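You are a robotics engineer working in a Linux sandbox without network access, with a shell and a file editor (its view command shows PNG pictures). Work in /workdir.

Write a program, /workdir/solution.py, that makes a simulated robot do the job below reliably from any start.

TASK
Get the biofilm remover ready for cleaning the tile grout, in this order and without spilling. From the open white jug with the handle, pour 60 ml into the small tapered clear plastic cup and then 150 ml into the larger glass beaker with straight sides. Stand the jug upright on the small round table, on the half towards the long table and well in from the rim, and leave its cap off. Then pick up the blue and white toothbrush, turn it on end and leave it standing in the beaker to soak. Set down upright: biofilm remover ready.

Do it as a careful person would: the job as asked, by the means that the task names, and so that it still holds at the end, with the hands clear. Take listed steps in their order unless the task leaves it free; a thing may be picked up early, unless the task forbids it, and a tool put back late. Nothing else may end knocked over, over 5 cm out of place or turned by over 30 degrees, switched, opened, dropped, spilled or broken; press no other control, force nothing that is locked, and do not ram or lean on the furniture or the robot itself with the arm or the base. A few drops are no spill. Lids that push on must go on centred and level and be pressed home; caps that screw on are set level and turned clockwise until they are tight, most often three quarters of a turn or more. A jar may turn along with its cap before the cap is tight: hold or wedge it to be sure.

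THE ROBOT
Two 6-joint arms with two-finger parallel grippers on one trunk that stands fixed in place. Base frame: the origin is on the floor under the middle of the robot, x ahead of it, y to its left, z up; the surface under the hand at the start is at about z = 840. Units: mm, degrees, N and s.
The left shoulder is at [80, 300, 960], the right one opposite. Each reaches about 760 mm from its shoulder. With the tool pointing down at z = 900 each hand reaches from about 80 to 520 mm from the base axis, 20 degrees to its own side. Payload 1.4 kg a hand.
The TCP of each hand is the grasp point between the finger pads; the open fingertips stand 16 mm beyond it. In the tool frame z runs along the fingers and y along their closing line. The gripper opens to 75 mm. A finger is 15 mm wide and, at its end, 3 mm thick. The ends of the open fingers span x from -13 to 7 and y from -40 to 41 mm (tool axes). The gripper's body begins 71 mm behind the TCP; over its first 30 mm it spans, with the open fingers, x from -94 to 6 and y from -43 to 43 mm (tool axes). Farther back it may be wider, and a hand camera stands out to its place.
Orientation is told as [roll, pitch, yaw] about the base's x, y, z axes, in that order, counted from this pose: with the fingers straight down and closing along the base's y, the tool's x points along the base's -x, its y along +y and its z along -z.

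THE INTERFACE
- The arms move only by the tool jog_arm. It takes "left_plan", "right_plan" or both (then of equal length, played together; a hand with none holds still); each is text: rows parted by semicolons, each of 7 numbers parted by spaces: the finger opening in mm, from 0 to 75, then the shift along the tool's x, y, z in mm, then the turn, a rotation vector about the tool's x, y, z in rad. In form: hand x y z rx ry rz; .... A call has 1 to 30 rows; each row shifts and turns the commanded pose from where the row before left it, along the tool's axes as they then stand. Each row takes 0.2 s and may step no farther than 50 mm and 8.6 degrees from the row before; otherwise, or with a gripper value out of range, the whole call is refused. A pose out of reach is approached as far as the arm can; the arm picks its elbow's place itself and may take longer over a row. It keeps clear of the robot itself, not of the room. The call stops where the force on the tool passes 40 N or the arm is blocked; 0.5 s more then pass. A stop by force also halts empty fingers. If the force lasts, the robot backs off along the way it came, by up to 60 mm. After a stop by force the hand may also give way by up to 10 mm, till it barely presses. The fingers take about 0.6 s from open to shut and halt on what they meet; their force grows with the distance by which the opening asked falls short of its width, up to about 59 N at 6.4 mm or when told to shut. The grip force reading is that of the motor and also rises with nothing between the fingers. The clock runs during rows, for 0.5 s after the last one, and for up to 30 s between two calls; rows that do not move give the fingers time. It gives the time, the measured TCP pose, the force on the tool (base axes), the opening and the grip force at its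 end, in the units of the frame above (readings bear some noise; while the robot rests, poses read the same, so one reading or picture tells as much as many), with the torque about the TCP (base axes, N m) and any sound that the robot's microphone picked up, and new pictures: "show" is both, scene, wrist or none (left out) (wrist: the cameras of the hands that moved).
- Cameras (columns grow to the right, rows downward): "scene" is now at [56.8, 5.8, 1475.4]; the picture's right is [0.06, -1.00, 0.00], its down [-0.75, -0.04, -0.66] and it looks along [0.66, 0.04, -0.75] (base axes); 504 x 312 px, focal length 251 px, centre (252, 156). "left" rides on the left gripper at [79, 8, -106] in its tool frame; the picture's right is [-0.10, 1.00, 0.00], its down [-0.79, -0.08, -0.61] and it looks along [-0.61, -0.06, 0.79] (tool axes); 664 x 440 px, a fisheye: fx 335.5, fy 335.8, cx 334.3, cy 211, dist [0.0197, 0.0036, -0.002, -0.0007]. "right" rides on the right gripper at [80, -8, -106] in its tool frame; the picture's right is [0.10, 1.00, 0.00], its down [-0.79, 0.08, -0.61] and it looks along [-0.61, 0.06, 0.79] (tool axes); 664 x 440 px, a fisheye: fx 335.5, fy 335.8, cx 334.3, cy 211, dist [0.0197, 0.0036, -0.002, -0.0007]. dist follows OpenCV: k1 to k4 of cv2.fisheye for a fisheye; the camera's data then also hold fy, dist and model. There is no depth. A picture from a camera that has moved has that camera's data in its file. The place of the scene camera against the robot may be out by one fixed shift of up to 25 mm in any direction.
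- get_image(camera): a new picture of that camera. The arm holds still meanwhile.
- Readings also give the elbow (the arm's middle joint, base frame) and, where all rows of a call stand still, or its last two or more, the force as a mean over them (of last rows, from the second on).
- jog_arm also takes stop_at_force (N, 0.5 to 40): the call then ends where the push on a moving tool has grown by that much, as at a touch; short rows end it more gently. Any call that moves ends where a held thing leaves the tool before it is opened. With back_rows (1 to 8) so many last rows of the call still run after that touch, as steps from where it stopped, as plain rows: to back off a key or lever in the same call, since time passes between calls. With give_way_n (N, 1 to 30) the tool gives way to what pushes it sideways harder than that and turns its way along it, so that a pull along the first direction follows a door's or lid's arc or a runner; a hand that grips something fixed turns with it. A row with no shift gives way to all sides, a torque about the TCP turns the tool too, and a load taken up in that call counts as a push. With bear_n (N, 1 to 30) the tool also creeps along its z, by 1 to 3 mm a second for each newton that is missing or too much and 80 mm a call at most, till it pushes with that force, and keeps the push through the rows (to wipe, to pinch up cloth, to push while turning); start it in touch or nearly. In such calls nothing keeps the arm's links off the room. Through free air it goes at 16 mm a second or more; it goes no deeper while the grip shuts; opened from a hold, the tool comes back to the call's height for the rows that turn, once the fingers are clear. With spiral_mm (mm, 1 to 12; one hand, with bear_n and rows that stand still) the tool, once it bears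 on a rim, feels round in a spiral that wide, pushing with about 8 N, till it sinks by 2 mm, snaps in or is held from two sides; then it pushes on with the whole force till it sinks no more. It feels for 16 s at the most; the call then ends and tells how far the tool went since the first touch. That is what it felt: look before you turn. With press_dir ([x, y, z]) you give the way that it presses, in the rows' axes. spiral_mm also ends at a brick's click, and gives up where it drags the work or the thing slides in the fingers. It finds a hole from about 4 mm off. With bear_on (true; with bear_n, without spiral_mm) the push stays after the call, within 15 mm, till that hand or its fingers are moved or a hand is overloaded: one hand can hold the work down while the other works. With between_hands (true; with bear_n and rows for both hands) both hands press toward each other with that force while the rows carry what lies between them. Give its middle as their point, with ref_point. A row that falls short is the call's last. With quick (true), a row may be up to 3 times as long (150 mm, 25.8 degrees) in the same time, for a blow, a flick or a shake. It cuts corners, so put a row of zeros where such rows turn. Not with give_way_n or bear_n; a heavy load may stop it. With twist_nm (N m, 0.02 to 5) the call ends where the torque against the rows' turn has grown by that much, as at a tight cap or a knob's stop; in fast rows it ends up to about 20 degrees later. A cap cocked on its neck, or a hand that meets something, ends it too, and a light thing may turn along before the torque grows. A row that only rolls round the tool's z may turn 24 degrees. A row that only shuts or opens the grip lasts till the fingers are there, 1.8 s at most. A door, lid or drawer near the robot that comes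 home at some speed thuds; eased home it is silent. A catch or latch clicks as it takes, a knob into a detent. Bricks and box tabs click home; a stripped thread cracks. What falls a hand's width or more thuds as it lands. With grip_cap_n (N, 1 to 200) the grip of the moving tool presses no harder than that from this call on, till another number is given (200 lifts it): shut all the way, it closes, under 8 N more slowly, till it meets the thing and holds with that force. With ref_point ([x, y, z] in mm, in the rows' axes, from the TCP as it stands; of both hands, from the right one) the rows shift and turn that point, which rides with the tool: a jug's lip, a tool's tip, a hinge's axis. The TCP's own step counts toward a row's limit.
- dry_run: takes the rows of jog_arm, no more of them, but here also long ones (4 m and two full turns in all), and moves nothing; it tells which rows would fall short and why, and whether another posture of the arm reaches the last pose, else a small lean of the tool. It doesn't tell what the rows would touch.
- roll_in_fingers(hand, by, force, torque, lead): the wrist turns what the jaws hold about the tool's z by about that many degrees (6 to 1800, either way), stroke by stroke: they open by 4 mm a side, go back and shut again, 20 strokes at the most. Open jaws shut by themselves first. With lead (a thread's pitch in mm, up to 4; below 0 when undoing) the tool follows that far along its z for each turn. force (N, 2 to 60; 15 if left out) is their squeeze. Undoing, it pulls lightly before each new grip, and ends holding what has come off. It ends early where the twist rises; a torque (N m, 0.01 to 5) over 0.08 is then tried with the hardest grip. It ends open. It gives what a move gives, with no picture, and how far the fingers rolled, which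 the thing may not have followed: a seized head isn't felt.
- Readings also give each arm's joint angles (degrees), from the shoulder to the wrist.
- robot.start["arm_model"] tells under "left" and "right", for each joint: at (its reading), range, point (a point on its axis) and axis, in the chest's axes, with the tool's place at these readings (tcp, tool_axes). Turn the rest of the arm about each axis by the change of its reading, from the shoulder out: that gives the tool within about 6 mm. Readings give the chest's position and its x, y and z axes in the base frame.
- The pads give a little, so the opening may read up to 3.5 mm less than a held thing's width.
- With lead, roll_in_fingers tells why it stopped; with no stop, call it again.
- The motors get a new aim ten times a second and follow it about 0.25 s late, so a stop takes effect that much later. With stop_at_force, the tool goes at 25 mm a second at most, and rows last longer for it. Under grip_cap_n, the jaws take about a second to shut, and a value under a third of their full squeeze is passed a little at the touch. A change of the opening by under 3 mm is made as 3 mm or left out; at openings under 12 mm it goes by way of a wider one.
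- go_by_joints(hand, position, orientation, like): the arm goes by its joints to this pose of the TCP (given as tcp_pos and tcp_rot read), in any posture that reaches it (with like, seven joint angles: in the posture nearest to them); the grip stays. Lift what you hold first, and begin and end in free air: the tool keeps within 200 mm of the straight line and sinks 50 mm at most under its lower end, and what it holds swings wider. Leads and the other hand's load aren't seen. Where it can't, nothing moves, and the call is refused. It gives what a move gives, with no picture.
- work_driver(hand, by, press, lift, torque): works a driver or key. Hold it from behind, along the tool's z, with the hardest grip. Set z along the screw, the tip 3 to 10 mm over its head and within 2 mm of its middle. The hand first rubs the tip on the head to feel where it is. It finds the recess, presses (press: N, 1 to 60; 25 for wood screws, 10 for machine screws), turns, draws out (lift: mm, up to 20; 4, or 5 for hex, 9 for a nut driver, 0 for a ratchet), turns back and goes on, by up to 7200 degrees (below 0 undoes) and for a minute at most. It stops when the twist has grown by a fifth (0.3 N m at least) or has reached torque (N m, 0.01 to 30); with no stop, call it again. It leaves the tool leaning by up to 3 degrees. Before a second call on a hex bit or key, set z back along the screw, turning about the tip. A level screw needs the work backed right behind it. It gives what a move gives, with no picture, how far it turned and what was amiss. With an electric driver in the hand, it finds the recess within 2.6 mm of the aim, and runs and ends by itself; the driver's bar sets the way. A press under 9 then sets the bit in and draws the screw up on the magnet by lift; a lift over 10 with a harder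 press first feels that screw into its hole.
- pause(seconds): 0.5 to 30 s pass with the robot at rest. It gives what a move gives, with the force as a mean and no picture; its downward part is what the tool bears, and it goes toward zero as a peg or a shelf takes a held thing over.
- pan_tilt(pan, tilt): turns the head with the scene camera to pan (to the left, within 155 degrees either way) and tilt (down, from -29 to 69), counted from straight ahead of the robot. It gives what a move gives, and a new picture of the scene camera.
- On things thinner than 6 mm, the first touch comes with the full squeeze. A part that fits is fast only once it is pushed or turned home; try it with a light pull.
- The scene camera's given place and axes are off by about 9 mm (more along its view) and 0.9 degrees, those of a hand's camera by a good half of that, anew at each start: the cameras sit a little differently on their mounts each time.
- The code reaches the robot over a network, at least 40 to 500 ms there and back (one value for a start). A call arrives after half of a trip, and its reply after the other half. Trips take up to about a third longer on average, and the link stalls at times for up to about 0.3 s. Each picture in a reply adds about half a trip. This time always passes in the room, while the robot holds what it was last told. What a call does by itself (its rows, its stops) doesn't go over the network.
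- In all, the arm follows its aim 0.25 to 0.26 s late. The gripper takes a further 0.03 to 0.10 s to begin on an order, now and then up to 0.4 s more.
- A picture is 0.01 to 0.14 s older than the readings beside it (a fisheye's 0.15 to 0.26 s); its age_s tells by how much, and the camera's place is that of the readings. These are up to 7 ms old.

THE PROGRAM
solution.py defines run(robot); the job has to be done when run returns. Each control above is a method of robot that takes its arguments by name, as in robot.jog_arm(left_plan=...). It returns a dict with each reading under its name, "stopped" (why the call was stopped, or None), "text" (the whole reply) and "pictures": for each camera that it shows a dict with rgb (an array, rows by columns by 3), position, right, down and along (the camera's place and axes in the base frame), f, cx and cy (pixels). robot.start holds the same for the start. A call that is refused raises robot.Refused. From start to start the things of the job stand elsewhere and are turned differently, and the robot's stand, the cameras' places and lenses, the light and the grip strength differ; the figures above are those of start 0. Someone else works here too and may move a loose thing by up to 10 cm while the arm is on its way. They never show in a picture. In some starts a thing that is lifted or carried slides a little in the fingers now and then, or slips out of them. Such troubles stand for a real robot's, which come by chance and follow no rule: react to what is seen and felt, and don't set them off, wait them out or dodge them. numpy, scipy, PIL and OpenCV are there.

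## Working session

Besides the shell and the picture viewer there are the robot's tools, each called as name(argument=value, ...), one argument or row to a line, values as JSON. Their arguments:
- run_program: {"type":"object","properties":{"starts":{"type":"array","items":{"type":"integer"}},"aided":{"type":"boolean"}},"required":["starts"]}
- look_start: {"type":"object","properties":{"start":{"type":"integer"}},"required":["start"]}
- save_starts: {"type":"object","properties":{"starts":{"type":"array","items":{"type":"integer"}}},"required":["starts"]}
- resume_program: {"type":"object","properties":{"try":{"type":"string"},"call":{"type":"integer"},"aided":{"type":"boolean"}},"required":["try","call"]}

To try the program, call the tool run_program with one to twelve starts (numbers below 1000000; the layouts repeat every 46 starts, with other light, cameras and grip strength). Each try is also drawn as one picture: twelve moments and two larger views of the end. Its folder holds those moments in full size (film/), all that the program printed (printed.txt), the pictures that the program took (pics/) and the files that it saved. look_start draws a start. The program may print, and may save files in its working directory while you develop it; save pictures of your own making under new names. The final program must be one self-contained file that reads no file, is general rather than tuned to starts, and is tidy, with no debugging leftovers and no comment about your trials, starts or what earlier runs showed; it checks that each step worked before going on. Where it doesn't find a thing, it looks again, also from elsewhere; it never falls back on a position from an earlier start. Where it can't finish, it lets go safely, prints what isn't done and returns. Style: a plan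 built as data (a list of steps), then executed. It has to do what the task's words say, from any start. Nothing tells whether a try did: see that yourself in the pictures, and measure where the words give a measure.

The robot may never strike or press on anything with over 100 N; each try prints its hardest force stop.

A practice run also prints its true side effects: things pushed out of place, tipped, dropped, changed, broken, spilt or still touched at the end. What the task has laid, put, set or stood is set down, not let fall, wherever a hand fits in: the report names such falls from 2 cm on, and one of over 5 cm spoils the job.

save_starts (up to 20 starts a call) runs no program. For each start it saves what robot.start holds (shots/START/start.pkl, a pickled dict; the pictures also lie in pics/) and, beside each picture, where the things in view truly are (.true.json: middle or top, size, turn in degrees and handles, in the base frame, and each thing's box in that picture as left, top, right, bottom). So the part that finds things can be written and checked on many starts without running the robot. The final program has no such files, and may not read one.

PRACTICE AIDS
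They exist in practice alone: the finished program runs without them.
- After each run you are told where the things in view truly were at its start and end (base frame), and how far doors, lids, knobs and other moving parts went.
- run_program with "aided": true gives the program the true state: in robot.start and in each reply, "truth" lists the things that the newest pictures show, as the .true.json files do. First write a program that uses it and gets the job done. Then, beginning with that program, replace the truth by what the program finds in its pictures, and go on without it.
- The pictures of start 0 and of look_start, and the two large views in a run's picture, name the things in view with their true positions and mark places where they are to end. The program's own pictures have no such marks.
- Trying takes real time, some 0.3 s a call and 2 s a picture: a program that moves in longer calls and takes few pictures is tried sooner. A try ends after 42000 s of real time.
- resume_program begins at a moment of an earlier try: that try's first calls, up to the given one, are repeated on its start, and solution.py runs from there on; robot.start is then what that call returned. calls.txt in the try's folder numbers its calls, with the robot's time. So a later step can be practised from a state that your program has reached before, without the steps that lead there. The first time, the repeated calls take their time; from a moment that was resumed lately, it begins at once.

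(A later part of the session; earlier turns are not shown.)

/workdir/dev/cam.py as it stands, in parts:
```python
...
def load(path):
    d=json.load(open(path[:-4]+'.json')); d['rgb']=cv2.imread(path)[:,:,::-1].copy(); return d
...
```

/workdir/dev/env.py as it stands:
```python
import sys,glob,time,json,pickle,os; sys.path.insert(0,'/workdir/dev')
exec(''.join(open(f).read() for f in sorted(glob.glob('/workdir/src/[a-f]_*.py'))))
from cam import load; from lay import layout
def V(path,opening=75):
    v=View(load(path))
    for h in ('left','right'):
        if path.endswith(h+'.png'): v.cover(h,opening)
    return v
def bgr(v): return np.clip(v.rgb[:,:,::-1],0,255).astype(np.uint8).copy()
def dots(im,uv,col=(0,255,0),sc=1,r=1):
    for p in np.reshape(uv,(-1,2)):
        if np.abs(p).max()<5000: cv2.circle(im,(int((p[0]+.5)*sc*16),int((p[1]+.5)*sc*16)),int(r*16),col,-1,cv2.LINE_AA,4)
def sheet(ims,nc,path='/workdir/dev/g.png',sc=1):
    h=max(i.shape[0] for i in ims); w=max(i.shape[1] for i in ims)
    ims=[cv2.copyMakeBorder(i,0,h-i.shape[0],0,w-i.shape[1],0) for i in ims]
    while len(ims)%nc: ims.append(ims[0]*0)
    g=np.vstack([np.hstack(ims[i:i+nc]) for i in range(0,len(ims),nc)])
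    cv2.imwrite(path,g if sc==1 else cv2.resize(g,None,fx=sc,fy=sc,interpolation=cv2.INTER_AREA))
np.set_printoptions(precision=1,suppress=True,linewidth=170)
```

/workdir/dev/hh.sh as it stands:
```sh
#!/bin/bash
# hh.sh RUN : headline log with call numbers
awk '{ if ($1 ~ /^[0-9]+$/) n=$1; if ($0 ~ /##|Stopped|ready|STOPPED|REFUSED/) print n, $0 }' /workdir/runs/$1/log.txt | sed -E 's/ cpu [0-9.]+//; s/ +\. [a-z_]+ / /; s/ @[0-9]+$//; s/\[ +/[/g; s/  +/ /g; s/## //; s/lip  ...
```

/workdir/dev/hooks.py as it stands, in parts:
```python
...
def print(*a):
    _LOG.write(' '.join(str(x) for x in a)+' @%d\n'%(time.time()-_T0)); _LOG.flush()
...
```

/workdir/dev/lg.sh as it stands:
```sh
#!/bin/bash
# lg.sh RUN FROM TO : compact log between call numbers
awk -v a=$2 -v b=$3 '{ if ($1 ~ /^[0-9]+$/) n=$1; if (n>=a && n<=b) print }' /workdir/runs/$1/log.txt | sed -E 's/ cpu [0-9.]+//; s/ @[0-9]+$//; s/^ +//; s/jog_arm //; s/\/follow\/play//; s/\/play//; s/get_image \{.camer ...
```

```bash
cd /workdir; cat src/e_plan.py
```

```text
# ---------------------------------------------------------------- planning: free moves and looks

PARK = {'left': (np.array([300.0, 380.0, 1030.0]), aim(15, 80)),
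        'right': (np.array([250.0, -520.0, 1030.0]), aim(-48, 80))}


def joint_line(hand, start, goal):
    """Poses, each a short step from the last, on the way along which all joints turn evenly."""
    first, last = joints(hand, start)[0], joints(hand, goal)[0]
    coarse = [chain(hand, q)[0] for q in np.linspace(first, last, 9)]
    steps = max(max(np.linalg.norm(b[0] - a[0]) / 36, np.linalg.norm(turn_of(a[1].T @ b[1])) / 6.5)
                for a, b in zip(coarse, coarse[1:]))
    return [chain(hand, q)[0] for q in np.linspace(first, last, int(8 * steps) + 2)[1:]]


def clearance_of(cloud, posts, tree):
    """Least distance of points from the table, the posts and the other arm's points."""
    return min(room(cloud, posts), cloud[:, 2].min() - TABLE, tree.query(cloud, distance_upper_bound=60)[0].min() - 15)


def plan_travel(hand, start, goal, posts, other):
    """Poses of a way that keeps the arm off the table, the posts and the other arm."""
    tree = cKDTree(other)

    def clearance(pose):
        return clearance_of(arm_cloud(hand, pose), posts, tree)

    def drawn_in(pose, back, up):
        return shifted(pose, up * UP + back * towards(bearing(ARM_BASE[hand] - pose[0])))

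    def leg(a, b):
        key = id(a), id(b)
        if key not in legs:
            way = joint_line(hand, a, b)
            legs[key] = way, min(map(clearance, way))
        return legs[key]

    detours = ((0, 60), (50, 50), (110, 30), (50, 140), (150, 110), (220, 60))
    firsts, lasts = ([[]] + [[pose] for pose in (drawn_in(end, *detour) for detour in detours) if ease(hand, pose) > 3]
                     for end in (start, goal))
    halfway = (joints(hand, start)[0] + joints(hand, goal)[0]) / 2 + [0, -10, -10, 0, 0, 0]
    scattered = [chain(hand, q)[0] for q in halfway + np.random.default_rng(0).normal(0, 20, (24, 6))]
    middles = [[], [PARK[hand]]] + [[pose] for pose in scattered if ease(hand, pose) > 3 and clearance(pose) > 40]
    routes = sorted(([start] + first + middle + last + [goal] for first in firsts for middle in middles for last in lasts),
                    key=lambda stops: sum(50 + np.linalg.norm(b[0] - a[0]) for a, b in zip(stops, stops[1:])))
    wanted, best, legs = min(25.0, clearance(start) - 2, clearance(goal) - 2), (0.0, None), {}
    for stops in routes:
        ways, rooms = zip(*(leg(a, b) for a, b in zip(stops, stops[1:])))
        if min(rooms) >= wanted:
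            return sum(ways, [])
        best = max(best, (min(rooms), sum(ways, [])), key=lambda one: one[0])
    if best[1] is None:
        raise Trouble('the %s arm has no clear way' % hand)
    return best[1]


def camera_at(hand, spot, azimuth, dip):
    """Tool pose that puts the hand's camera on a spot."""
    rot = aim(azimuth, dip)
    return spot - rot @ CAMERA_ON_TOOL[hand], rot


def plan_look(hand, target, azimuth, distance, slope, posts):
    """A pose whose camera sees a point from as near as may be to an azimuth, a distance and a slope."""
    options = [(abs(aside) + farther / 3 + 1.5 * abs(steeper) + 0.6 * abs(askew), aside, farther, steeper, askew)
               for aside in range(-60, 61, 10) for farther in range(0, 301, 25)
               for steeper in (-16, -8, 0, 8) for askew in (-20, 0, 20)]
    for _, aside, farther, steeper, askew in sorted(options):
        sight = aim(azimuth + aside, slope + steeper)[:, 2]
        pose = camera_at(hand, target - (distance + farther) * sight, azimuth + aside + askew, slope + steeper + 27)
        if ease(hand, pose) > 12:
            cloud = arm_cloud(hand, pose)
            if min(room(cloud, posts), cloud[:, 2].min() - TABLE) > 40:
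                return pose
    raise Trouble('the %s hand has no place to look from' % hand)


# ---------------------------------------------------------------- planning: taking the jug

def body_grip(depth, dip):
    """The tool in the jug's frame, across the body from behind, so far ahead of the jug's back."""
    return np.array([depth - 63.5, 0.0, 122.0 - 0.9 * dip]), aim(0, dip)


BODY_GRIPS = [body_grip(depth, dip) for depth in (46, 37) for dip in (13, 0)]


def neck_grip(azimuth, dip):
    return NECK - 7 * UP - 3 * towards(azimuth), aim(azimuth, dip)


def approach(jug, grip):
    """The tool well behind the jug and a little high, just behind it, and in the grip."""
    pose, outside = compose(jug, grip), grip[0][0] + 63.5 + 16
    return [shifted(pose, high * UP - back * jug[1][:, 0]) for back, high in ((outside + 42, 28), (outside + 14, 3), (0, 0))]


def can_take(jug, grip, posts, spare=12.0):
    """Whether the right hand can go in and out behind the jug, and lift it."""
    poses = approach(jug, grip)
    return (min(ease('right', pose) for pose in poses + [shifted(poses[-1], 70 * UP)]) > spare
            and min(room(place(pose, HAND_CLOUD), posts) for pose in poses) > spare - 2)


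def plan_twist(jug, body, posts, table):
    """One stroke that turns the standing jug by its neck towards where a body grip can take it.

    It is given as a grip and the jug's poses; None if the neck is out of reach.
    """
    heading, best = heading_of(jug), (np.inf, None)
    slides = [np.zeros(3)] + [far * towards(way) for far in (12, 24) for way in range(0, 360, 45)]

    def handy(pose):
        return (ease('right', pose) > 14 and ease('right', backed(pose, 50)) > 6
                and room(place(pose, HAND_CLOUD), posts) > 20)

    grips = [(max(0.0, 50 - abs(abs(azimuth) - 90)) * weight + 5 * (dip < 30), neck_grip(azimuth, dip))
             for dip, weight in ((38, 0.3), (28, 0.7)) for azimuth in range(-170, 181, 10)]
    grips = [(awkward, grip) for awkward, grip in grips if handy(compose(jug, grip))]
    for sense in (-1, 1):
        good = [can_take((jug[0], rz(heading + sense * angle)), body, posts) for angle in range(0, 360, 4)]
        need = 4 * max(range(4, 90), key=lambda k: sum(good[k - 3:k + 4]) - k / 90)
        for slide in slides:
            way = [(jug[0] + slide * min(1.0, angle / min(need, 50)), rz(heading + sense * angle))
                   for angle in np.linspace(0, need, need // 7 + 2)]
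            feet = np.vstack([place(pose, JUG_FOOT) for pose in way[1:]])
            cost = (8 * max(0.0, 16 - min(room(feet, posts), inside(table, feet).min())) + np.linalg.norm(slide)
                    + 0.3 * need + 30 * (not can_take(way[-1], body, posts)))
            for awkward, grip in grips:
                if cost + awkward < best[0]:
                    count = next((k for k, pose in enumerate(way) if not handy(compose(pose, grip))), len(way))
                    left = need * (len(way) - count) / (len(way) - 1)
                    if count > 2:
                        best = min(best, (cost + awkward + left + 15 * (left > 15), (grip, way[:count])), key=lambda one: one[0])
    return best[1]


def plan_stand(grip, posts, table, brush):
    """Poses for the jug on the small table's half towards the long table, the best first.

    They keep away from the rim and from other things, and leave the hand room to take the toothbrush.
    """
    spots = place(table, block((-36, 170), (-150, 150), (0, 0), 12)[::2])
    others = [post for post in posts if post[3] > 30]
    grips = [g for g in UPENDING_GRIPS + MOVING_GRIPS if first_grip(brush, [g], others, 10) is not None][:6:5]
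    hands = [place(compose(brush, g), hand_cloud(BRUSH_OPENING)) for g in grips]
    found = []
    for spot in spots[inside(table, spots) > 95]:
        ahead = place(invert(table), spot)[0]
        for heading in radial(spot) + np.arange(-70, 81, 10):
            jug = (spot, rz(heading))
            foot = place(jug, JUG_FOOT)
            free, rim = room(foot, posts), inside(table, foot).min()
            if free > 10 and rim > 45:
                handy = max([room(hand, posts_of('jug', jug)) for hand in hands], default=30.0)
                found.append((0.15 * max(0, 32 - free) ** 2 + max(0, 15 - ahead) + max(0, -ahead) + max(0, 22 - handy)
                              + 0.3 * max(0, 95 - rim) + 0.1 * abs(heading - radial(spot)), jug))
    return (jug for _, jug in sorted(found, key=lambda one: one[0]) if can_take(jug, grip, posts))


# ---------------------------------------------------------------- planning: the pours

LIP_GAP, LIP_AHEAD = 26.0, 2.0


class Stance:
    """The jug by the place of its lip, its heading, the side that it tips to (from the spout) and its tilt."""

    def __init__(self, lip, heading, side, tilt):
        self.lip, self.heading, self.side, self.tilt = np.array(lip, float), heading, side, tilt

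    def but(self, **changes):
        return Stance(**{**vars(self), **changes})

    def toward(self, other, share):
        return Stance(**{k: v + share * (getattr(other, k) - v) for k, v in vars(self).items()})

    def pose(self):
        rot = rz(self.heading + self.side) @ ry(self.tilt) @ rz(-self.side)
        return self.lip - rot @ lip_on_jug(self.side), rot

    def raised(self, by):
        return self.but(lip=self.lip + by * UP)


def lip_on_jug(side):
    return NECK + NECK_RADIUS * towards(side)


def upright(jug, side):
    """The stance of an upright jug."""
    return Stance(place(jug, lip_on_jug(side)), heading_of(jug), side, 0.0)


def beside(stance):
    """The upright jug where a tilted one has its body."""
    return upright((on_table(place(stance.pose(), [0, 0, 70])), rz(stance.heading)), stance.side)


class Site:
    """What the held jug has to keep clear of: the low things, which it is lifted over, and the pail."""

    def __init__(self, places, grip):
        self.grip, self.cloud = grip, np.vstack([JUG_CLOUD, place(grip, HAND_CLOUD)])
        self.pail = places['pail'][0]
        self.low = [post for name in places if name not in ('pail', 'jug') for post in posts_of(name, places[name])]

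    def spare(self, stance):
        return ease('right', compose(stance.pose(), self.grip))

    def free(self, stance):
        return THINGS['pail'].room(place(stance.pose(), self.cloud) - self.pail)

    def cleared(self, stance, margin):
        """A stance raised to clear the low things by a margin, which grows with the distance from the lip."""
        points = place(stance.pose(), self.cloud)
        margins = margin + 0.055 * np.linalg.norm(points - stance.lip, axis=1)
        return stance.raised(max(0.0, lift(points, self.low, margins, margins)))

    def carry(self, start, goal):
        """Stances from one to another, lifted so that the whole way between them is clear; None if there is none."""
        legs = int(max(np.linalg.norm((goal.lip - start.lip)[:2]) / 90, abs(goal.heading - start.heading) / 25,
                       abs(goal.tilt - start.tilt) / 22)) + 1
        wanted = max(0.0, min(12.0, self.free(start) - 3, self.free(goal) - 3))
        reach = min(0.0, self.spare(start) - 15, self.spare(goal) - 15)
        for detour in (0, 30, 60, 90, 120):
            fine = []
            for share in np.linspace(0, 1, 4 * legs + 1):
                stance = start.toward(goal, share)
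                stance = stance.but(lip=stance.lip - detour * math.sin(math.pi * share) * towards(radial(stance.lip)))
                fine.append(stance.raised(TABLE - place(stance.pose(), self.cloud)[:, 2].min()))
            lifts = [max(38.0, lift(place(stance.pose(), self.cloud), self.low, 22.0, 28.0)) for stance in fine]
            way = [fine[k].raised(max(lifts[max(0, k - 4):k + 5])) for k in range(0, len(fine), 4)]
            between = [way[k // 4].toward(way[min(legs, k // 4 + 1)], k % 4 / 4) for k in range(1, len(fine))]
            if min(map(self.free, between)) > wanted and min(map(self.spare, way)) > max(reach, -25.0):
                return way
        return None


class Pour:
    """A way of pouring: the lip stays over the middle of a vessel, as low as the jug and the hand allow."""

    def __init__(self, site, name, spot, heading, side):
        self.site, self.name, self.spot, self.heading, self.side = site, name, spot, heading, side
        self.onset = float(np.interp(side, [20, 40, 60, 80, 100], [55.5, 59.2, 65.3, 72.9, 79.7]))
        self.ml_a_degree = float(np.interp(side, [20, 60, 90], [36, 30, 28]))
        self.onset += (name == 'beaker') * 60 / self.ml_a_degree
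        self.lip = on_table(spot, THINGS[name].height + LIP_GAP) + LIP_AHEAD * towards(heading + side)
        self.lip = max((self.at(self.onset + more).lip for more in (2, 8)), key=lambda lip: lip[2])

    def at(self, tilt):
        margin = np.interp(self.onset - tilt, [0, 30], [7, 15])
        return self.site.cleared(Stance(self.lip, self.heading, self.side, tilt), margin)

    def poised(self):
        """Half tilted and a little high, where the holding hand's camera sees the vessel too."""
        stance = self.at(44.0)
        return stance.raised(max(0.0, self.lip[2] + 25 - stance.lip[2]))

    def stances(self):
        return [self.poised()] + [self.at(self.onset + more) for more in (-9, 2, 8)]


def plan_pours(site, name, vessel, short=0.0):
    """Cost and way of the pours that clear everything, the lowest and roomiest first.

    Where the arm cannot bring the lip over the vessel's middle, the pours fall a little short of it.
    """
    ahead, found = radial(vessel), []
    others = [post for post in site.low if np.hypot(*(post[:2] - vessel[:2])) > 20]
    for side in range(30, 101, 5):
        for heading in ahead + np.arange(-51, 45, 3):
            rough = Stance(on_table(vessel, 115), heading, side, 48 + 0.3 * side)
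            if site.spare(rough) > -8 and site.free(rough) > -15:
                pour = Pour(site, name, vessel, heading, side)
                stances = pour.stances()[1:]
                spare, free = min(map(site.spare, stances)), min(map(site.free, stances))
                if spare > 0 and free > 3:
                    slack = min(room(place(stance.pose(), site.cloud), others) for stance in stances)
                    found.append((pour.lip[2] - TABLE + 0.3 * abs(90 - side) + 0.1 * abs(heading - ahead) + 8 * short
                                  + (max(0, 20 - free) ** 2 + max(0, 16 - spare) ** 2) / 8 + max(0, 28 - slack) ** 2 / 16, pour))
    if not found and short < 12:
        return plan_pours(site, name, vessel - 4 * towards(ahead - 30), short + 4)
    return sorted(found, key=lambda one: one[0])


def plan_watch(vessel, busy, posts, as_read):
    """A pose for the left hand from which it sees into a vessel (x, y, radius, height) against the bare table.

    The hand and its line of sight keep clear of the busy points.
    """
    tree, foot = cKDTree(busy), on_table(vessel)
    others = [post for post in posts if np.hypot(post[0] - vessel[0], post[1] - vessel[1]) > 1]
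    options = []
    for azimuth in range(80, 205, 5):
        marks = foot + block((-0.8 * vessel[2],) * 2, (-15, 15), (0.2 * vessel[3], 0.55 * vessel[3]))[::2] @ rz(azimuth).T
        for height in (110, 135, 160, 185, 210):
            for distance in range(200, 480, 12):
                eye = foot + distance * towards(azimuth) + height * UP
                dip = math.degrees(math.atan2(height, distance - vessel[2])) + 7
                poses = [camera_at('left', eye, azimuth + 180 + askew, dip) for askew in (0, -7, 7)]
                pose = next((pose for pose in poses if ease('left', as_read(pose)) > 12), None)
                if pose is not None:
                    rays = eye + (marks - eye)[:, None] * np.linspace(0.1, 1.5, 30)[:, None]
                    hits = within(rays, others)
                    hidden = tree.query(rays[:, :16].reshape(-1, 3), distance_upper_bound=16)[0].min() < 15
                    options.append((math.hypot(distance, height) + 4 * max(0, 42 - dip) + 300 * hidden
                                    + 130 * hits[:, :19].any(1).mean() + 150 * hits[:, 19:].any(1).mean(), pose))
    for _, pose in sorted(options, key=lambda one: one[0]):
        cloud = arm_cloud('left', pose)
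        if room(cloud, posts) > 25 and tree.query(cloud, distance_upper_bound=45)[0].min() > 40:
            return pose
    raise Trouble('the left hand has no place to watch from')


# ---------------------------------------------------------------- planning: the toothbrush

def brush_grip(along, azimuth, dip, lean=0.0):
    """The tool in the toothbrush's frame, on the blue grip, with the fingertips just on the table."""
    rot = rx(lean) @ aim(azimuth, dip)
    tips = np.array([[7.0, 0.0, 16.0], [-13.0, 0.0, 16.0]]) @ rot.T
    return np.array([along, 0.0, 0.0]) - tips[np.argmin(tips[:, 2])], rot


# With the first grips the hand can stand the brush head down; with the others it can only move it on the table.
UPENDING_GRIPS = [brush_grip(-42, 180, dip, lean) for lean in (0, 7, -7, 13, -13) for dip in (98, 91)]
MOVING_GRIPS = [brush_grip(along, azimuth, dip) for dip in (62, 55, 48, 41, 34) for along in (-28, -10)
                for azimuth in (180, 0)]


def first_grip(brush, grips, posts, spare):
    """The first of the grips with which the right hand can come down on the toothbrush and lift it."""
    for grip in grips:
        pose = compose(brush, grip)
        if (ease('right', pose) > spare and ease('right', shifted(pose, 45 * UP)) > spare / 2
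                and room(place(pose, hand_cloud(BRUSH_OPENING)), posts) > 8):
            return grip
    return None


def plan_relay(grip, posts, table):
    """A place to lay the held toothbrush from which it can be taken with an upending grip."""
    spots = place(table, block((-340, 200), (-240, 240), (0, 0), 20)[::2])
    spots = spots[(inside(table, spots) > 30) & (np.linalg.norm((spots - ARM_BASE['right'])[:, :2], axis=1) < 580)]
    found = []
    for spot in spots:
        for heading in range(0, 360, 15):
            brush = (spot, rz(heading))
            cloud = place(brush, BRUSH_CLOUD)
            free = min(room(cloud, posts), inside(table, cloud).min())
            if free > 25 and first_grip(brush, [grip], posts, 16) is not None:
                for rank, second in enumerate(UPENDING_GRIPS[::2]):
                    if first_grip(brush, [second], posts, 16) is not None:
                        spare = min(ease('right', compose(brush, g)) for g in (grip, second))
                        found.append((5 * rank + max(0, 40 - spare) + 0.5 * max(0, 55 - free), brush))
                        break
    if not found:
        raise Trouble('there is no place to lay the toothbrush for a new grip')
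    return min(found, key=lambda one: one[0])[1]


def plan_brush_way(start, goal, grip, posts, other, table):
    """Poses of a clear way for the hand with the toothbrush, which stays low and well within the table's rim."""
    tree, brush, line = cKDTree(other), place(invert(grip), BRUSH_CLOUD), [start] + joint_line('right', start, goal)

    def way(bends, count):
        """The straight way bent by half a wave and a whole one, with the hand turning early or late."""
        for share in np.linspace(0, 1, count):
            half, whole = math.sin(math.pi * share), math.sin(2 * math.pi * share)
            along = np.clip(share + half * bends[6], 0, 0.9999) * (len(line) - 1)
            rot = turn(half * bends[7:]) @ blend(line[int(along)], line[int(along) + 1], along % 1)[1]
            yield start[0] + share * (goal[0] - start[0]) + half * bends[:3] + whole * bends[3:6], rot

    def clearance(pose):
        cloud = np.vstack([arm_cloud('right', pose), place(pose, brush)])
        return min(clearance_of(cloud, posts, tree), 3 * ease('right', pose))

    def merit(bends):
        poses = list(way(bends, 17))
        middles = np.array([place(pose, brush.mean(0)) for pose in poses])
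        risk = np.maximum(0, 110 - inside(table, middles)) ** 2 / 50 + (middles[:, 2] - TABLE) / 2
        return (-sum(max(0.0, 30 - clearance(pose)) ** 2 for pose in poses[1:-1]) - risk.mean()
                - np.linalg.norm(np.diff(middles, axis=0), axis=1).sum() / 10 - np.abs(bends[7:]).sum() / 3)

    spread = [50, 50, 40, 25, 25, 20, 0.15, 10, 10, 10]
    for high in (40, 140, 260):
        bends = refine(lambda sets: np.array(list(map(merit, sets))), np.r_[0, 0, high, np.zeros(7)], spread, 11, 88)[0]
        poses = list(way(bends, 25))
        if min(map(clearance, poses)) > min(14.0, clearance(start) - 3, clearance(goal) - 3):
            return poses[1:]
    raise Trouble('the toothbrush has no clear way')


def head_down(tip, azimuth, lean):
    """The toothbrush's pose with the tip of its head at a point, its handle leaning along an azimuth."""
    rot = rz(azimuth) @ ry(90 + lean) @ rx(180)
    return tip - rot @ BRUSH_TIP, rot


def plan_dip(beaker, grip, posts):
    """The azimuth from which the hand has most room to lower the toothbrush into the beaker."""
    found = []
    for azimuth in radial(beaker) + np.arange(-50, 51, 5):
        poses = [compose(head_down(beaker + high * UP, azimuth, lean), grip)
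                 for high, lean in ((120, 0), (50, 0), (0, 0), (0, 10))]
        poses.append(shifted(poses[-1], -70 * towards(azimuth)))
        spare = min(ease('right', pose) for pose in poses)
        free = min(room(place(pose, hand_cloud(BRUSH_OPENING)), posts) for pose in poses)
        found.append((min(spare, 25) + min(free, 35) - 100 * (min(spare, free) < 4), azimuth))
    value, azimuth = max(found)
    if value < 0:
        raise Trouble('the hand cannot reach over the beaker')
    return azimuth
```

```bash
cd /workdir; dev/hh.sh 028_start36; dev/lg.sh 028_start36 40 110 170
```

```text
 survey ()
10 take_jug ()
39 pour ('cup', 60.0)
51 TROUBLE the left hand does not get to see into the cup
106 106 t=206.7 jog_arm right shift/follow/play [365.2, -447.9, 684.5] w 75.0 F [2.4, -0.8, -0.1] STOPPED stopped in row 30 (right hand): th
108 108 t=208.9 jog_arm right travel/follow/play [393.7, -431.9, 701.2] w 75.0 F [1.1, -0.5, -0.7] STOPPED stopped in row 4 (right hand): th
108 TROUBLE the right arm met something on its way
110 110 t=212.4 jog_arm right travel/follow/play [385.4, -454.9, 741.4] w 75.0 F [-1.3, 0.3, 0.2] STOPPED stopped in row 4 (right hand): the
110 TROUBLE the right arm met something on its way
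110 Stopped: the right arm met something on its way. Not done: pour 60 ml into the cup; pour 150 ml into the beaker; stand the jug on the sm
113 END
40 t=76.8 left travel [542.9, 27.0, 990.7] w 75.0 
41 t=78.1 pause right g/watch/wait [605.1, -159.0, 1009.0] w 60.2 
42 IMG left g/watch/look/picture
. register 0.75 1.98 turn [-2.8 0. 3.4] shift [-11.2 12.3 -0.3]
. nudge brush 2.05 moved [-1.8 -1.3] err [1.5 7.4] 2
. nudge cap 0.11 moved [-12.2 7.9] err [-10.6 19.1] 
. nudge beaker 0.52 moved [-0.1 -0.5] err [-1.9 13.9] 
. nudge cup 0.27 moved [2.4 2.8] err [-1.4 17.2] 
. nudge glimpse 0.37
. misses cup False
. nudge glimpse 0.60
. misses beaker False
43 t=81.3 left travel [540.9, 23.4, 990.7] w 75.0 
44 t=82.6 pause right g/watch/wait [605.3, -158.6, 1010.0] w 60.2 
45 IMG left g/watch/look/picture
. register 0.75 2.04 turn [-3. 0.1 3.2] shift [-9.7 12.7 -1.6]
. nudge brush 2.08 moved [-0.7 -0.3] err [1.6 7.6] 2
. nudge cap 0.13 moved [-11.7 7.8] err [-10. 19.] 
. nudge beaker 0.52 moved [-0.1 -0.3] err [-2. 13.8] 
. nudge cup 0.30 moved [1.8 0.7] err [-0.6 16.7] 
. nudge glimpse 0.39
. misses cup False
. nudge glimpse 0.60
. misses beaker False
46 t=85.9 left travel [539.6, 19.3, 1005.7] w 75.0 
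47 t=87.2 pause right g/watch/wait [605.6, -158.7, 1011.0] w 60.2 
48 IMG left g/watch/look/picture
. register 0.75 2.08 turn [-3. -0.1 3.3] shift [-6.8 10. -0.2]
. nudge brush 2.09 moved [0. 0.9] err [1.9 8.6] 2
. nudge cap 0.17 moved [-11. 6.3] err [-9.3 17.4] 
. nudge beaker 0.51 moved [0.1 0. ] err [-1.9 13.9] 
. nudge cup 0.34 moved [0.7 0.5] err [-0.6 17. ] 
. nudge glimpse 0.41
. misses cup False
. nudge glimpse 0.58
. misses beaker False
49 t=90.3 left travel [532.1, 19.2, 983.3] w 75.0 
50 t=91.6 pause right g/watch/wait [605.7, -158.3, 1011.8] w 60.2 
51 IMG left g/watch/look/picture
. register 0.71 1.88 turn [-2.8 0.1 3.4] shift [-11.1 12.4 -1.2]
. nudge brush 2.08 moved [-0.6 0. ] err [1.3 8.3] 2
. nudge beaker 0.46 moved [-0.8 0.7] err [-2.7 14.6] 
. nudge cup 0.27 moved [-1.6 0.7] err [-2.5 17.4] 
. nudge glimpse 0.39
. misses cup False
. nudge glimpse 0.57
. misses beaker False
## TROUBLE the left hand does not get to see into the cup
52 t=94.7 left travel [532.4, 15.8, 998.9] w 75.0 
53 t=96.6 go_by_joints right _move2/move/jump [605.3, -159.0, 1034.7] w 60.2 
54 IMG right carry/g/see_load/picture
. locate jug 0.82 moved [-0. 0.1 -2.1] turn [-0.4 0.3 0.1]
. see_load True grip [-19.2 -1.1 136.5] pivot [0.3 1. -0.1]
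55 t=98.4 go_by_joints right _move2/move/jump [622.3, -147.1, 1039.6] w 60.2 
56 IMG right carry/g/see_load/picture
. locate jug 0.78 moved [0.2 -0. -0.4] turn [0.4 -0.5 0.1]
. see_load True grip [-19.4 -0.9 136.9] pivot [0.3 1.6 -0.2]
57 t=100.2 go_by_joints right _move2/move/jump [637.9, -126.9, 1037.0] w 60.2 
58 IMG right carry/g/see_load/picture
. locate jug 0.79 moved [0.2 0. 0.7] turn [-0.1 0.9 -0. ]
. see_load True grip [-19.6 -0.9 136.2] pivot [0.2 0.7 -0.2]
59 t=101.8 go_by_joints right _move2/move/jump [639.3, -125.3, 1020.5] w 60.2 
60 t=102.8 go_by_joints right _move2/move/jump [639.8, -130.1, 1002.5] w 60.2 
61 t=103.7 go_by_joints right _move2/move/jump [642.5, -128.7, 999.2] w 60.2 
62 t=104.7 go_by_joints right _move2/move/jump [642.7, -128.7, 997.6] w 60.2 
63 t=105.7 go_by_joints right _move2/move/jump [642.1, -127.9, 995.2] w 60.1 
64 t=106.6 go_by_joints right stand_jug/set_down/jump [642.1, -128.9, 995.0] w 60.1 
65 t=108.1 right leave_jug/grip [641.9, -128.5, 995.7] w 75.0 
66 t=110.3 right leave_jug [544.1, -156.7, 1025.8] w 75.0 
67 t=113.5 right travel [521.8, -154.3, 1039.0] w 75.0 
68 IMG right see/look_at/look/picture
. register 0.96 2.46 turn [-2. 2. -0.9] shift [-4.9 4.8 7.8]
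. nudge cap 0.66 moved [4.3 1.6] err [6. 12.7] 
. nudge beaker 0.43 moved [-0.9 -1.1] err [-3.3 13.3] 
. nudge cup 0.45 moved [1.4 0.3] err [-0.5 17.4] 
. nudge jug 0.77 moved [-30. -6.1] err [0.8 10.8] 1
. search jug 0.95 err [4.9 8.9] 1
. nudge jug 0.69 moved [-24.1 -4.5] err [12.4 11. ] 1
. find jug True err [4.9 8.9] 1
69 t=117.5 left travel [504.8, -44.2, 1002.4] w 74.9 
70 t=121.6 right travel [253.1, -521.7, 1027.7] w 75.0 
71 t=122.8 pan_tilt right _att2/attempt/survey [253.1, -521.7, 1027.6] w 75.0 
. find_table [723.8 -213.6 840. ] 46 0.81
. search pail 0.69 err [0.9 17.2] 
. find pail True err [0.9 17.2] 
. search jug 0.62 err [2. 14.3] -1
. find jug True err [2. 14.3] -1
. search brush 1.86 err [-2.2 14.6] 1
. find brush True err [-2.2 14.6] 1
. search cap 0.54 err [-8. 16.6] 
. find cap True err [-8. 16.6] 
72 t=128.6 left travel [366.3, -226.8, 1036.4] w 75.0 
73 IMG left survey/look_at/look/picture
. register 1.00 -0.00 turn [-2.8 2. 0.8] shift [-1.3 14.1 -2.5]
74 t=130.9 left travel [261.0, -285.7, 1032.7] w 75.0 
75 IMG left survey/look_at/look/picture
. register 0.00 0.00 turn [-1.3 1.2 0.3] shift [-0.4 13.8 -2.1]
76 t=134.6 left travel [-15.7, -169.1, 948.2] w 75.0 
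77 t=136.3 left travel [76.7, -219.5, 963.3] w 75.0 
. search beaker 0.14 err [-19.2 -544.4] 
. find beaker False 
. search cup 0.11 err [-162.8 -516.2] 
. find cup False 
78 t=140.1 right travel [338.1, -496.9, 1022.3] w 75.0 
79 IMG right survey/look_at/look/picture
. register 0.93 1.21 turn [0.8 2.9 -1.3] shift [2.7 15.7 10.6]
. nudge cap 0.52 moved [-1.3 -6.5] err [-9.3 10.1] 
80 t=143.4 right travel [197.1, -478.9, 1071.2] w 75.0 
. search beaker 0.10 err [-50.4 -543.2] 
. find beaker False 
. search cup 0.08 err [259.7 -158.2] 
. find cup True err [259.7 -158.2] 
81 t=149.0 left travel [70.4, -144.9, 889.9] w 75.0 
82 t=150.8 left travel [163.6, -252.7, 966.4] w 75.0 
83 IMG left survey/look_at/look/picture
. register 0.00 0.00 turn [-0.1 0.9 0. ] shift [2.4 -1.1 -1.3]
84 t=153.3 left travel [103.9, -137.4, 890.6] w 75.0 
85 t=155.6 left travel [272.6, -190.7, 904.5] w 75.0 
. search beaker 0.08 err [-50.4 -543.3] 
. find beaker False 
86 t=158.8 right travel [196.4, -478.5, 1070.7] w 75.0 
87 IMG right survey/look_at/look/picture
. register 0.91 0.26 turn [1.1 2.3 -0.6] shift [4.5 -1.2 8.2]
88 t=160.8 right travel [195.9, -476.1, 1070.9] w 75.0 
. search beaker 0.06 err [223. -81.] 
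. find beaker True err [223. -81.] 
89 t=165.2 right travel [194.3, -475.5, 1071.9] w 75.0 
90 IMG right see/look_at/look/picture
. register 0.92 0.26 turn [1.1 2.3 -0.8] shift [4.7 -1. 7.7]
. search jug 0.00 err [14.2 -101.2] -53
. nudge jug -0.00 moved [0. 0.] err [4.3 -0.3] -3
. find jug False 
91 t=167.8 right travel [192.7, -474.9, 1072.1] w 75.0 
92 IMG right see/look_at/look/picture
. register 0.91 0.26 turn [1. 2.1 -0.8] shift [4.5 -0.9 6. ]
. search jug 0.01 err [90.5 -132.1] -40
. nudge jug -0.00 moved [0. 0.] err [4.3 -0.3] -3
. find jug False 
93 t=170.1 right travel [188.7, -475.2, 1071.9] w 75.0 
94 IMG right see/look_at/look/picture
. register 0.92 0.26 turn [1. 2.2 -0.7] shift [4.5 -0.9 6.3]
. search jug 0.38 err [144.8 -380.5] -155
. find jug False 
95 t=174.9 left travel [200.8, -117.9, 841.6] w 75.0 
96 t=177.6 left travel [435.3, -67.5, 830.4] w 75.0 
97 t=178.5 right travel [187.1, -473.3, 1071.1] w 75.0 
98 t=179.7 pan_tilt right see_jug/see/survey [187.0, -473.3, 1071.0] w 75.0 
. find_table [726. -212. 840.] 47 0.91
. search pail 0.70 err [0.2 23.9] 
. find pail True err [0.2 23.9] 
. search jug 0.89 err [1. 18.7] 0
. find jug True err [1. 18.7] 0
. search brush 1.58 err [-2.2 17.3] 1
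. find brush True err [-2.2 17.3] 1
. search cap 0.54 err [-6.2 20.4] 
. find cap True err [-6.2 20.4] 
99 t=186.8 left travel [217.9, -97.4, 783.7] w 75.0 
100 IMG left survey/look_at/look/picture
. register 0.00 0.00 turn [0. 0.4 0.1] shift [2.3 -0.9 -0.7]
101 t=188.5 left travel [217.9, -97.4, 783.7] w 75.0 
102 IMG left survey/look_at/look/picture
. register 0.00 0.00 turn [0. 0.2 0.1] shift [2.3 -1.1 -0.4]
103 t=190.2 left travel [218.8, -95.9, 785.7] w 75.0 
104 t=192.9 left travel [408.1, -7.3, 791.7] w 75.0 
. search beaker 0.08 err [106. -104.6] 
. find beaker True err [106. -104.6] 
. search cup 0.10 err [-4.7 22.2] 
. find cup True err [-4.7 22.2] 
105 t=200.0 right travel [186.0, -471.7, 1071.5] w 75.0 
106 t=206.7 right shift [365.2, -447.9, 684.5] w 75.0 STOPPED stopped in row 30 (right hand): the arm was blocked; the commanded pose is now the measured one
107 IMG right grasp_jug/g/close_look/picture
. locate jug 0.00 moved [0. 0. 0.] turn [0. 0. 0.]
. close_look False offset [0. 0. 1.7]
108 t=208.9 right travel [393.7, -431.9, 701.2] w 75.0 STOPPED stopped in row 4 (right hand): the force on the tool passed its limit at 40 N (the readings are from after 
## TROUBLE the right arm met something on its way
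109 t=211.0 left travel [213.3, -73.4, 756.1] w 75.0 
110 t=212.4 right travel [385.4, -454.9, 741.4] w 75.0 STOPPED stopped in row 4 (right hand): the force on the tool passed its limit at 40 N (the readings are from after 
## TROUBLE the right arm met something on its way
Stopped: the right arm met something on its way. Not done: pour 60 ml into the cup; pour 150 ml into the beaker; stand the jug on the small table; pick up the toothbrush;
```

```bash
cd /workdir; cat dev/rec.py | head -60; cat dev/hooks.py; python3 - <<'E'
import pickle
R=pickle.load(open('runs/028_start36/rec.pkl','rb'))
print(type(R),len(R)); 
print(R[39] if not isinstance(R,dict) else R.keys())
E
```

```text
exec(open('/workdir/dev/env.py').read())
TRUE=dict(jug='biofilm remover jug',beaker='lab beaker',cup='dosing cup',brush='toothbrush',cap='jug cap')
from cam import with_pics
def REC(d): return with_pics(f'/workdir/runs/{d}')
def rpy(r): return rz(r[2])@ry(r[1])@rx(r[0])@FINGERS_DOWN
def readpose(r,h): return np.array(r[h+'_tcp_pos']),rpy(r[h+'_tcp_rot'])
def tr(r,n):
    for t in r.get('truth') or []:
        if t['name']==TRUE.get(n,n): return t
def true_jug(t,R0):
    c=np.array(t['centre']); hv=np.array(t['handles'][0])-c
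    def res(w):
        R=turn(w)@R0
        return np.r_[R@[-28.5,0,84]-hv,1.5*wrap(bearing(-R[:,0])-t['yaw']),1.5*(math.degrees(math.acos(min(1,R[2,2])))-t['tilt'])]
    R=turn(least_squares(res,np.zeros(3)+1e-2).x)@R0
    return c-R@[0,0,98],R
def RV(d,n,R=None):
    """view of call n with the pose that the program believed, and the record"""
    R=R or REC(d); r=[x for x in R if x['n']==n][0]; cam=r['pic'][:-4].split('_')[-1]; v=View(load(r['pic'])); v.reported=v.pose
    if cam!='scene':
        last=[x for x in R if x['n']<=n and 'time_s' in x][-1]; v.read=readpose(last,cam); v.pivot=v.read[0]; v.cover(cam,last[cam+'_width'])
        v.mount=compose(invert(v.read),v.reported); v.tool=compose(v.read,r['error'][cam]) if 'error' in r else (v.read[0]+r['fix'][cam][0],v.read[1]@r['fix'][cam][1]); v.pivot=v.tool[0]; v.pose=compose(v.tool,v.mount); v.time=last['time_s']
    return v,r
def truths(R,n):
    T={}
    for x in R:
        if x['n']<=n:
            for t in x.get('truth') or []: T[t['name']]=t
    out={k:(on_table(T[v]['centre']),rz(T[v]['yaw']+180*(k=='jug'))) for k,v in TRUE.items() if v in T}
    if 'pail handle' in T: out['pail']=(on_table(T['pail handle']['pivot']),rz(0))
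    return out
def show(im,v,thing,pose,col=(0,255,0),sc=1,r=.7):
    eye=place(invert(pose),v.pose[0]); o=thing.outline(eye)
    if len(o): dots(im,v.project(place(pose,o[:,:3])),col,sc,r)
    else: dots(im,v.project(place(pose,thing.marks(eye)[0][1])),col,sc,r)
def crop(im,uv,w=100,h=None):
    h=h or w; u,v=np.clip(uv,[w,h],[im.shape[1]-w,im.shape[0]-h]).astype(int); return im[v-h:v+h,u-w:u+w].copy()


# ======================= development hooks (never in the final program)
import os, sys, time, pickle, threading, traceback
_wd=threading.Timer(WATCHDOG,lambda: os._exit(3)); _wd.daemon=True; _wd.start()
_T0=time.time(); _LOG=open('log.txt','w'); _REC=[]
np.set_printoptions(precision=1,suppress=True,linewidth=200)
def print(*a):
    _LOG.write(' '.join(str(x) for x in a)+' @%d\n'%(time.time()-_T0)); _LOG.flush()
TRUE=dict(pail=None,jug='biofilm remover jug',beaker='lab beaker',cup='dosing cup',brush='toothbrush',cap='jug cap')
class Spy:
    def __init__(s,robot):
        s._r=robot; s.start=robot.start; s.Refused=robot.Refused; s.n=0; s.truth={}; s.seen={}; s.eat(robot.start); s.job=None; pickle.dump(robot.start,open('start.pkl','wb'))
    def eat(s,r):
        for t in r.get('truth') or []: s.truth[t['name']]=t; s.seen[t['name']]=s.n
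    def __getattr__(s,name):
        f=getattr(s._r,name)
        def call(**k):
            s.n+=1
            assert s.n<1500
            try: r=f(**k)
            except s.Refused as e:
                _REC.append(dict(n=s.n,call=name,args=k,refused=str(e),stack=[])); print('%3d REFUSED'%s.n,name,e,k if name!='jog_arm' else ''); raise
            s.eat(r); s.last=r
            st=[x.name for x in traceback.extract_stack()[:-1] if x.name not in('<module>','call','run','_run')][-5:]
            rec={kk:v for kk,v in r.items() if kk not in('pictures','text')}; rec.update(n=s.n,call=name,args=k,stack=st,real=time.time()-_T0)
            j=s.job
            if j is not None: rec.update(places=dict(j.places),table=j.table,fix={a.hand:(a.offset,a.twist) for a in(j.left,j.right)},grip=j.load and j.load.grip,brush_grip=j.brush_grip,tag=getattr(j,'tag',None))
            _REC.append(rec)
            if s.n%4==0: s.dump()
            h=k.get('hand') or k.get('camera') or ('left' if 'left_plan' in k else 'right'); h=h if h!='scene' else 'right'
            if 'time_s' not in r: print('%3d %s %s'%(s.n,name,k),'/'.join(st[-4:])); return r
            print('%3d t=%.1f %s %s'%(s.n,r['time_s'],name,h),'/'.join(st[-3:]),r[h+'_tcp_pos'],'w',r[h+'_width'],'F',r[h+'_force'],('STOPPED '+str(r['stopped'])) if r.get('stopped') else '')
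            return r
        return call
    def dump(s): pickle.dump(_REC,open('rec.pkl','wb'))
def true_pose(spy,name):
    if name=='pail': return on_table(np.array(spy.truth['pail handle']['pivot'])),rz(0)
    t=spy.truth[TRUE[name]]
    return on_table(t['centre']),rz(t['yaw']+180*(name=='jug'))
def true_jug(spy,R0):
    t=spy.truth[TRUE['jug']]; c=np.array(t['centre']); hv=np.array(t['handles'][0])-c
    def res(w):
        R=turn(w)@R0
        return np.r_[R@[-28.5,0,84]-hv,1.5*wrap(bearing(-R[:,0])-t['yaw']),1.5*(math.degrees(math.acos(min(1,R[2,2])))-t['tilt'])]
    R=turn(least_squares(res,np.zeros(3)+1e-2).x)@R0
    return c-R@[0,0,98],R
_init=Job.__init__
def _init2(s,robot): _init(s,robot); robot.job=s
Job.__init__=_init2
_move=Load.move
def _move2(s,jug,borne=1.0):
    try: return _move(s,jug,borne)
    finally:
        p=s.pose; print('      load err',p[0]-jug[0],turn_of(p[1]@jug[1].T),'dq',joints('right',s.arm.read)[0]-joints('right',s.arm.as_read(compose(jug,s.grip)))[0],'borne',borne)
Load.move=_move2
_run=run
def run(robot):
    spy=Spy(robot)
    try: _run(spy)
    except BaseException: print('## EXC',traceback.format_exc())
    finally: spy.dump(); print('## END')
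<class 'list'> 113
{'stopped': None, 'time_s': 76.8, 'left_tcp_pos': [542.9, 27.0, 990.7], 'left_tcp_rot': [-1.8, -32.8, -45.0], 'left_force': [2.8, 0.0, -0.2], 'left_moment': [0.05, 0.06, 0.04], 'left_width': 75.0, 'left_finger_force': 0.1, 'left_joint angles': [27.3, 57.9, 0.0, 18.2, 72.8, 78.8, -15.1], 'left_elbow': [276.1, 188.0, 1100.2], 'left hand out of reach, approached as far as the arm can': "row 1 (row 1: the arm can't take that pose from this posture; short by 12.0 mm and 2.0 degrees)", 'right_tcp_pos': [605.5, -158.9, 1005.2], 'right_tcp_rot': [-72.8, -86.4, 134.4], 'right_force': [0.8, -1.7, -12.9], 'right_moment': [-0.04, 0.01, -0.02], 'right_width': 60.2, 'right_finger_force': 56.6, 'right_joint angles': [-0.4, 34.6, 0.0, 98.2, -40.5, 28.0, -5.4], 'right_elbow': [230.1, -301.0, 1177.2], "left joints allow a turn about the tool's z of": [10.0, 0.0], 'chest position': [-0.1, -0.1, 960.1], 'chest axes': [[1.0, 0.0, -0.0002], [0.0, 1.0, 0.0], [0.0002, 0.0, 1.0]], 'head pan, tilt': [-12.0, 41.9], 'truth': [{'name': 'biofilm remover jug', 'centre': [619.0, -151.0, 947.0], 'size': [127.0, 64.0, 196.0], 'yaw': -119.0, 'tilt': 2, 'foot_top_z': [847.0, 1047.0], 'handles': [[608.0, -173.0, 1033.0]]}, {'name': 'dosing cup', 'centre': [774.0, -18.0, 874.0], 'size': [60.0, 60.0, 68.0], 'yaw': -34.0, 'tilt': 0, 'foot_top_z': [840.0, 908.0]}, {'name': 'lab beaker', 'centre': [656.0, -4.0, 887.0], 'size': [75.0, 71.0, 95.0], 'yaw': 135.0, 'tilt': 0, 'foot_top_z': [840.0, 935.0]}, {'name': 'round table end', 'top': [766.0, -193.0, 840.0], 'size': [400.0, 280.0], 'yaw': 135.0}, {'name': 'toothbrush', 'centre': [530.0, -128.0, 848.0], 'size': [190.0, 15.0, 17.0], 'yaw': 38.0, 'tilt': 0, 'foot_top_z': [840.0, 857.0], 'handles': [[500.0, -151.0, 844.0]]}, {'name': 'jug cap', 'centre':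 [629.0, -332.0, 851.0], 'size': [44.0, 44.0, 22.0], 'yaw': 135.0, 'tilt': 0, 'foot_top_z': [840.0, 861.0]}, {'name': 'pail handle', 'centre': [792.0, -307.0, 912.0], 'handles': [[781.0, -318.0, 901.0]], 'moves': 'turns', 'axis': [-0.71, 0.71, 0.0], 'pivot': [859.0, -239.0, 980.0], 'now': -0.0, 'shut_open': [0.0, 251.0]}, {'name': 'pail lid', 'centre': [859.0, -239.0, 1015.0], 'size': [219.0, 216.0, 22.0], 'yaw': 135.0, 'tilt': 0, 'foot_top_z': [1004.0, 1026.0]}, {'name': 'tablet pail', 'centre': [859.0, -239.0, 930.0], 'size': [221.0, 215.0, 180.0], 'yaw': 135.0, 'tilt': 0, 'foot_top_z': [840.0, 1020.0]}, {'name': 'stirring rod', 'centre': [700.0, 361.0, 843.0], 'size': [250.0, 7.0, 7.0], 'yaw': 143.0, 'tilt': 0, 'foot_top_z': [840.0, 847.0]}, {'name': 'tile sample', 'centre': [919.0, 212.0, 849.0], 'size': [150.0, 150.0, 18.0], 'yaw': 137.0, 'tilt': 0, 'foot_top_z': [840.0, 858.0]}], 'n': 40, 'call': 'jog_arm', 'args': {'left_plan': '75.0 -21.806 -37.695 7.113 0.04445 -0.04560 0.09745;75.0 -24.967 -35.037 9.799 0.04445 -0.04560 0.09745;75.0 -27.727 -31.971 12.493 0.04445 -0.04560 0.09745;75.0 -30.047 -28.537 15.158 0.04445 -0.04560 0.09745;75.0 -31.897 -24.783 17.758 0.04445 -0.04560 0.09745;75.0 -33.250 -20.760 20.259 0.04445 -0.04560 0.09745;75.0 -34.090 -16.521 22.625 0.04445 -0.04560 0.09745;75.0 -34.404 -12.124 24.826 0.04445 -0.04560 0.09745;75.0 -34.188 -7.629 26.831 0.04445 -0.04560 0.09745;75.0 -5.795 23.038 -0.943 0.01729 -0.08042 0.03652;75.0 -3.988 23.510 -3.089 0.00981 -0.08112 0.04307;75.0 -2.217 23.586 -5.299 0.00273 -0.08068 0.04975;75.0 -0.547 23.269 -7.541 -0.00380 -0.07918 0.05649'}, 'stack': ['g', 'watch', 'travel', 'follow', 'play'], 'real': 197.5834186077118, 'places': {'pail': (array([ 862.57456168, -226.59918844,  840.        ]), array([[ 0.99974638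,  0.02252057,  0.        ],
       [-0.02252057,  0.99974638,  0.        ],
       [ 0.        ,  0.        ,  1.        ]])), 'brush': (array([ 533.35172899, -119.29537053,  840.        ]), array([[ 0.77595722, -0.63078554,  0.        ],
       [ 0.63078554,  0.77595722,  0.        ],
       [ 0.        ,  0.        ,  1.        ]])), 'cap': (array([ 630.6800898 , -320.83204478,  840.        ]), array([[ 0.99235475, -0.12341819,  0.        ],
       [ 0.12341819,  0.99235475,  0.        ],
       [ 0.        ,  0.        ,  1.        ]])), 'beaker': (array([654.18503999,  10.41784427, 840.        ]), array([[ 0.97338699, -0.22916755,  0.        ],
       [ 0.22916755,  0.97338699,  0.        ],
       [ 0.        ,  0.        ,  1.        ]])), 'cup': (array([770.18534247,  -3.62648626, 840.        ]), array([[ 0.99491649, -0.10070344,  0.        ],
       [ 0.10070344,  0.99491649,  0.        ],
       [ 0.        ,  0.        ,  1.        ]]))}, 'table': (array([ 726.69160843, -219.83879713,  840.        ]), array([[ 0.68646593, -0.72716197,  0.        ],
       [ 0.72716197,  0.68646593,  0.        ],
       [ 0.        ,  0.        ,  1.        ]])), 'fix': {'left': (array([-0.1609779 ,  8.47492531,  5.1300897 ]), array([[ 0.9968555 ,  0.0673497 , -0.04175087],
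       [-0.06765194,  0.99769173, -0.00586756],
       [ 0.04125932,  0.00867364,  0.99911082]])), 'right': (array([ 23.25022583,   5.43425205, -13.96618207]), array([[ 0.99742966, -0.07152945,  0.0041963 ],
       [ 0.07144886,  0.99730026,  0.01694853],
       [-0.00539729, -0.01660514,  0.99984756]]))}, 'grip': (array([-19.12013276,  -0.94076227, 134.42284634]), array([[-2.54926634e-02, -4.97152233e-04,  9.99674886e-01],
       [ 7.25137925e-03,  9.99973476e-01,  6.82217815e-04],
       [-9.99648709e-01,  7.26641327e-03, -2.54883822e-02]])), 'brush_grip': None, 'tag': None}
```

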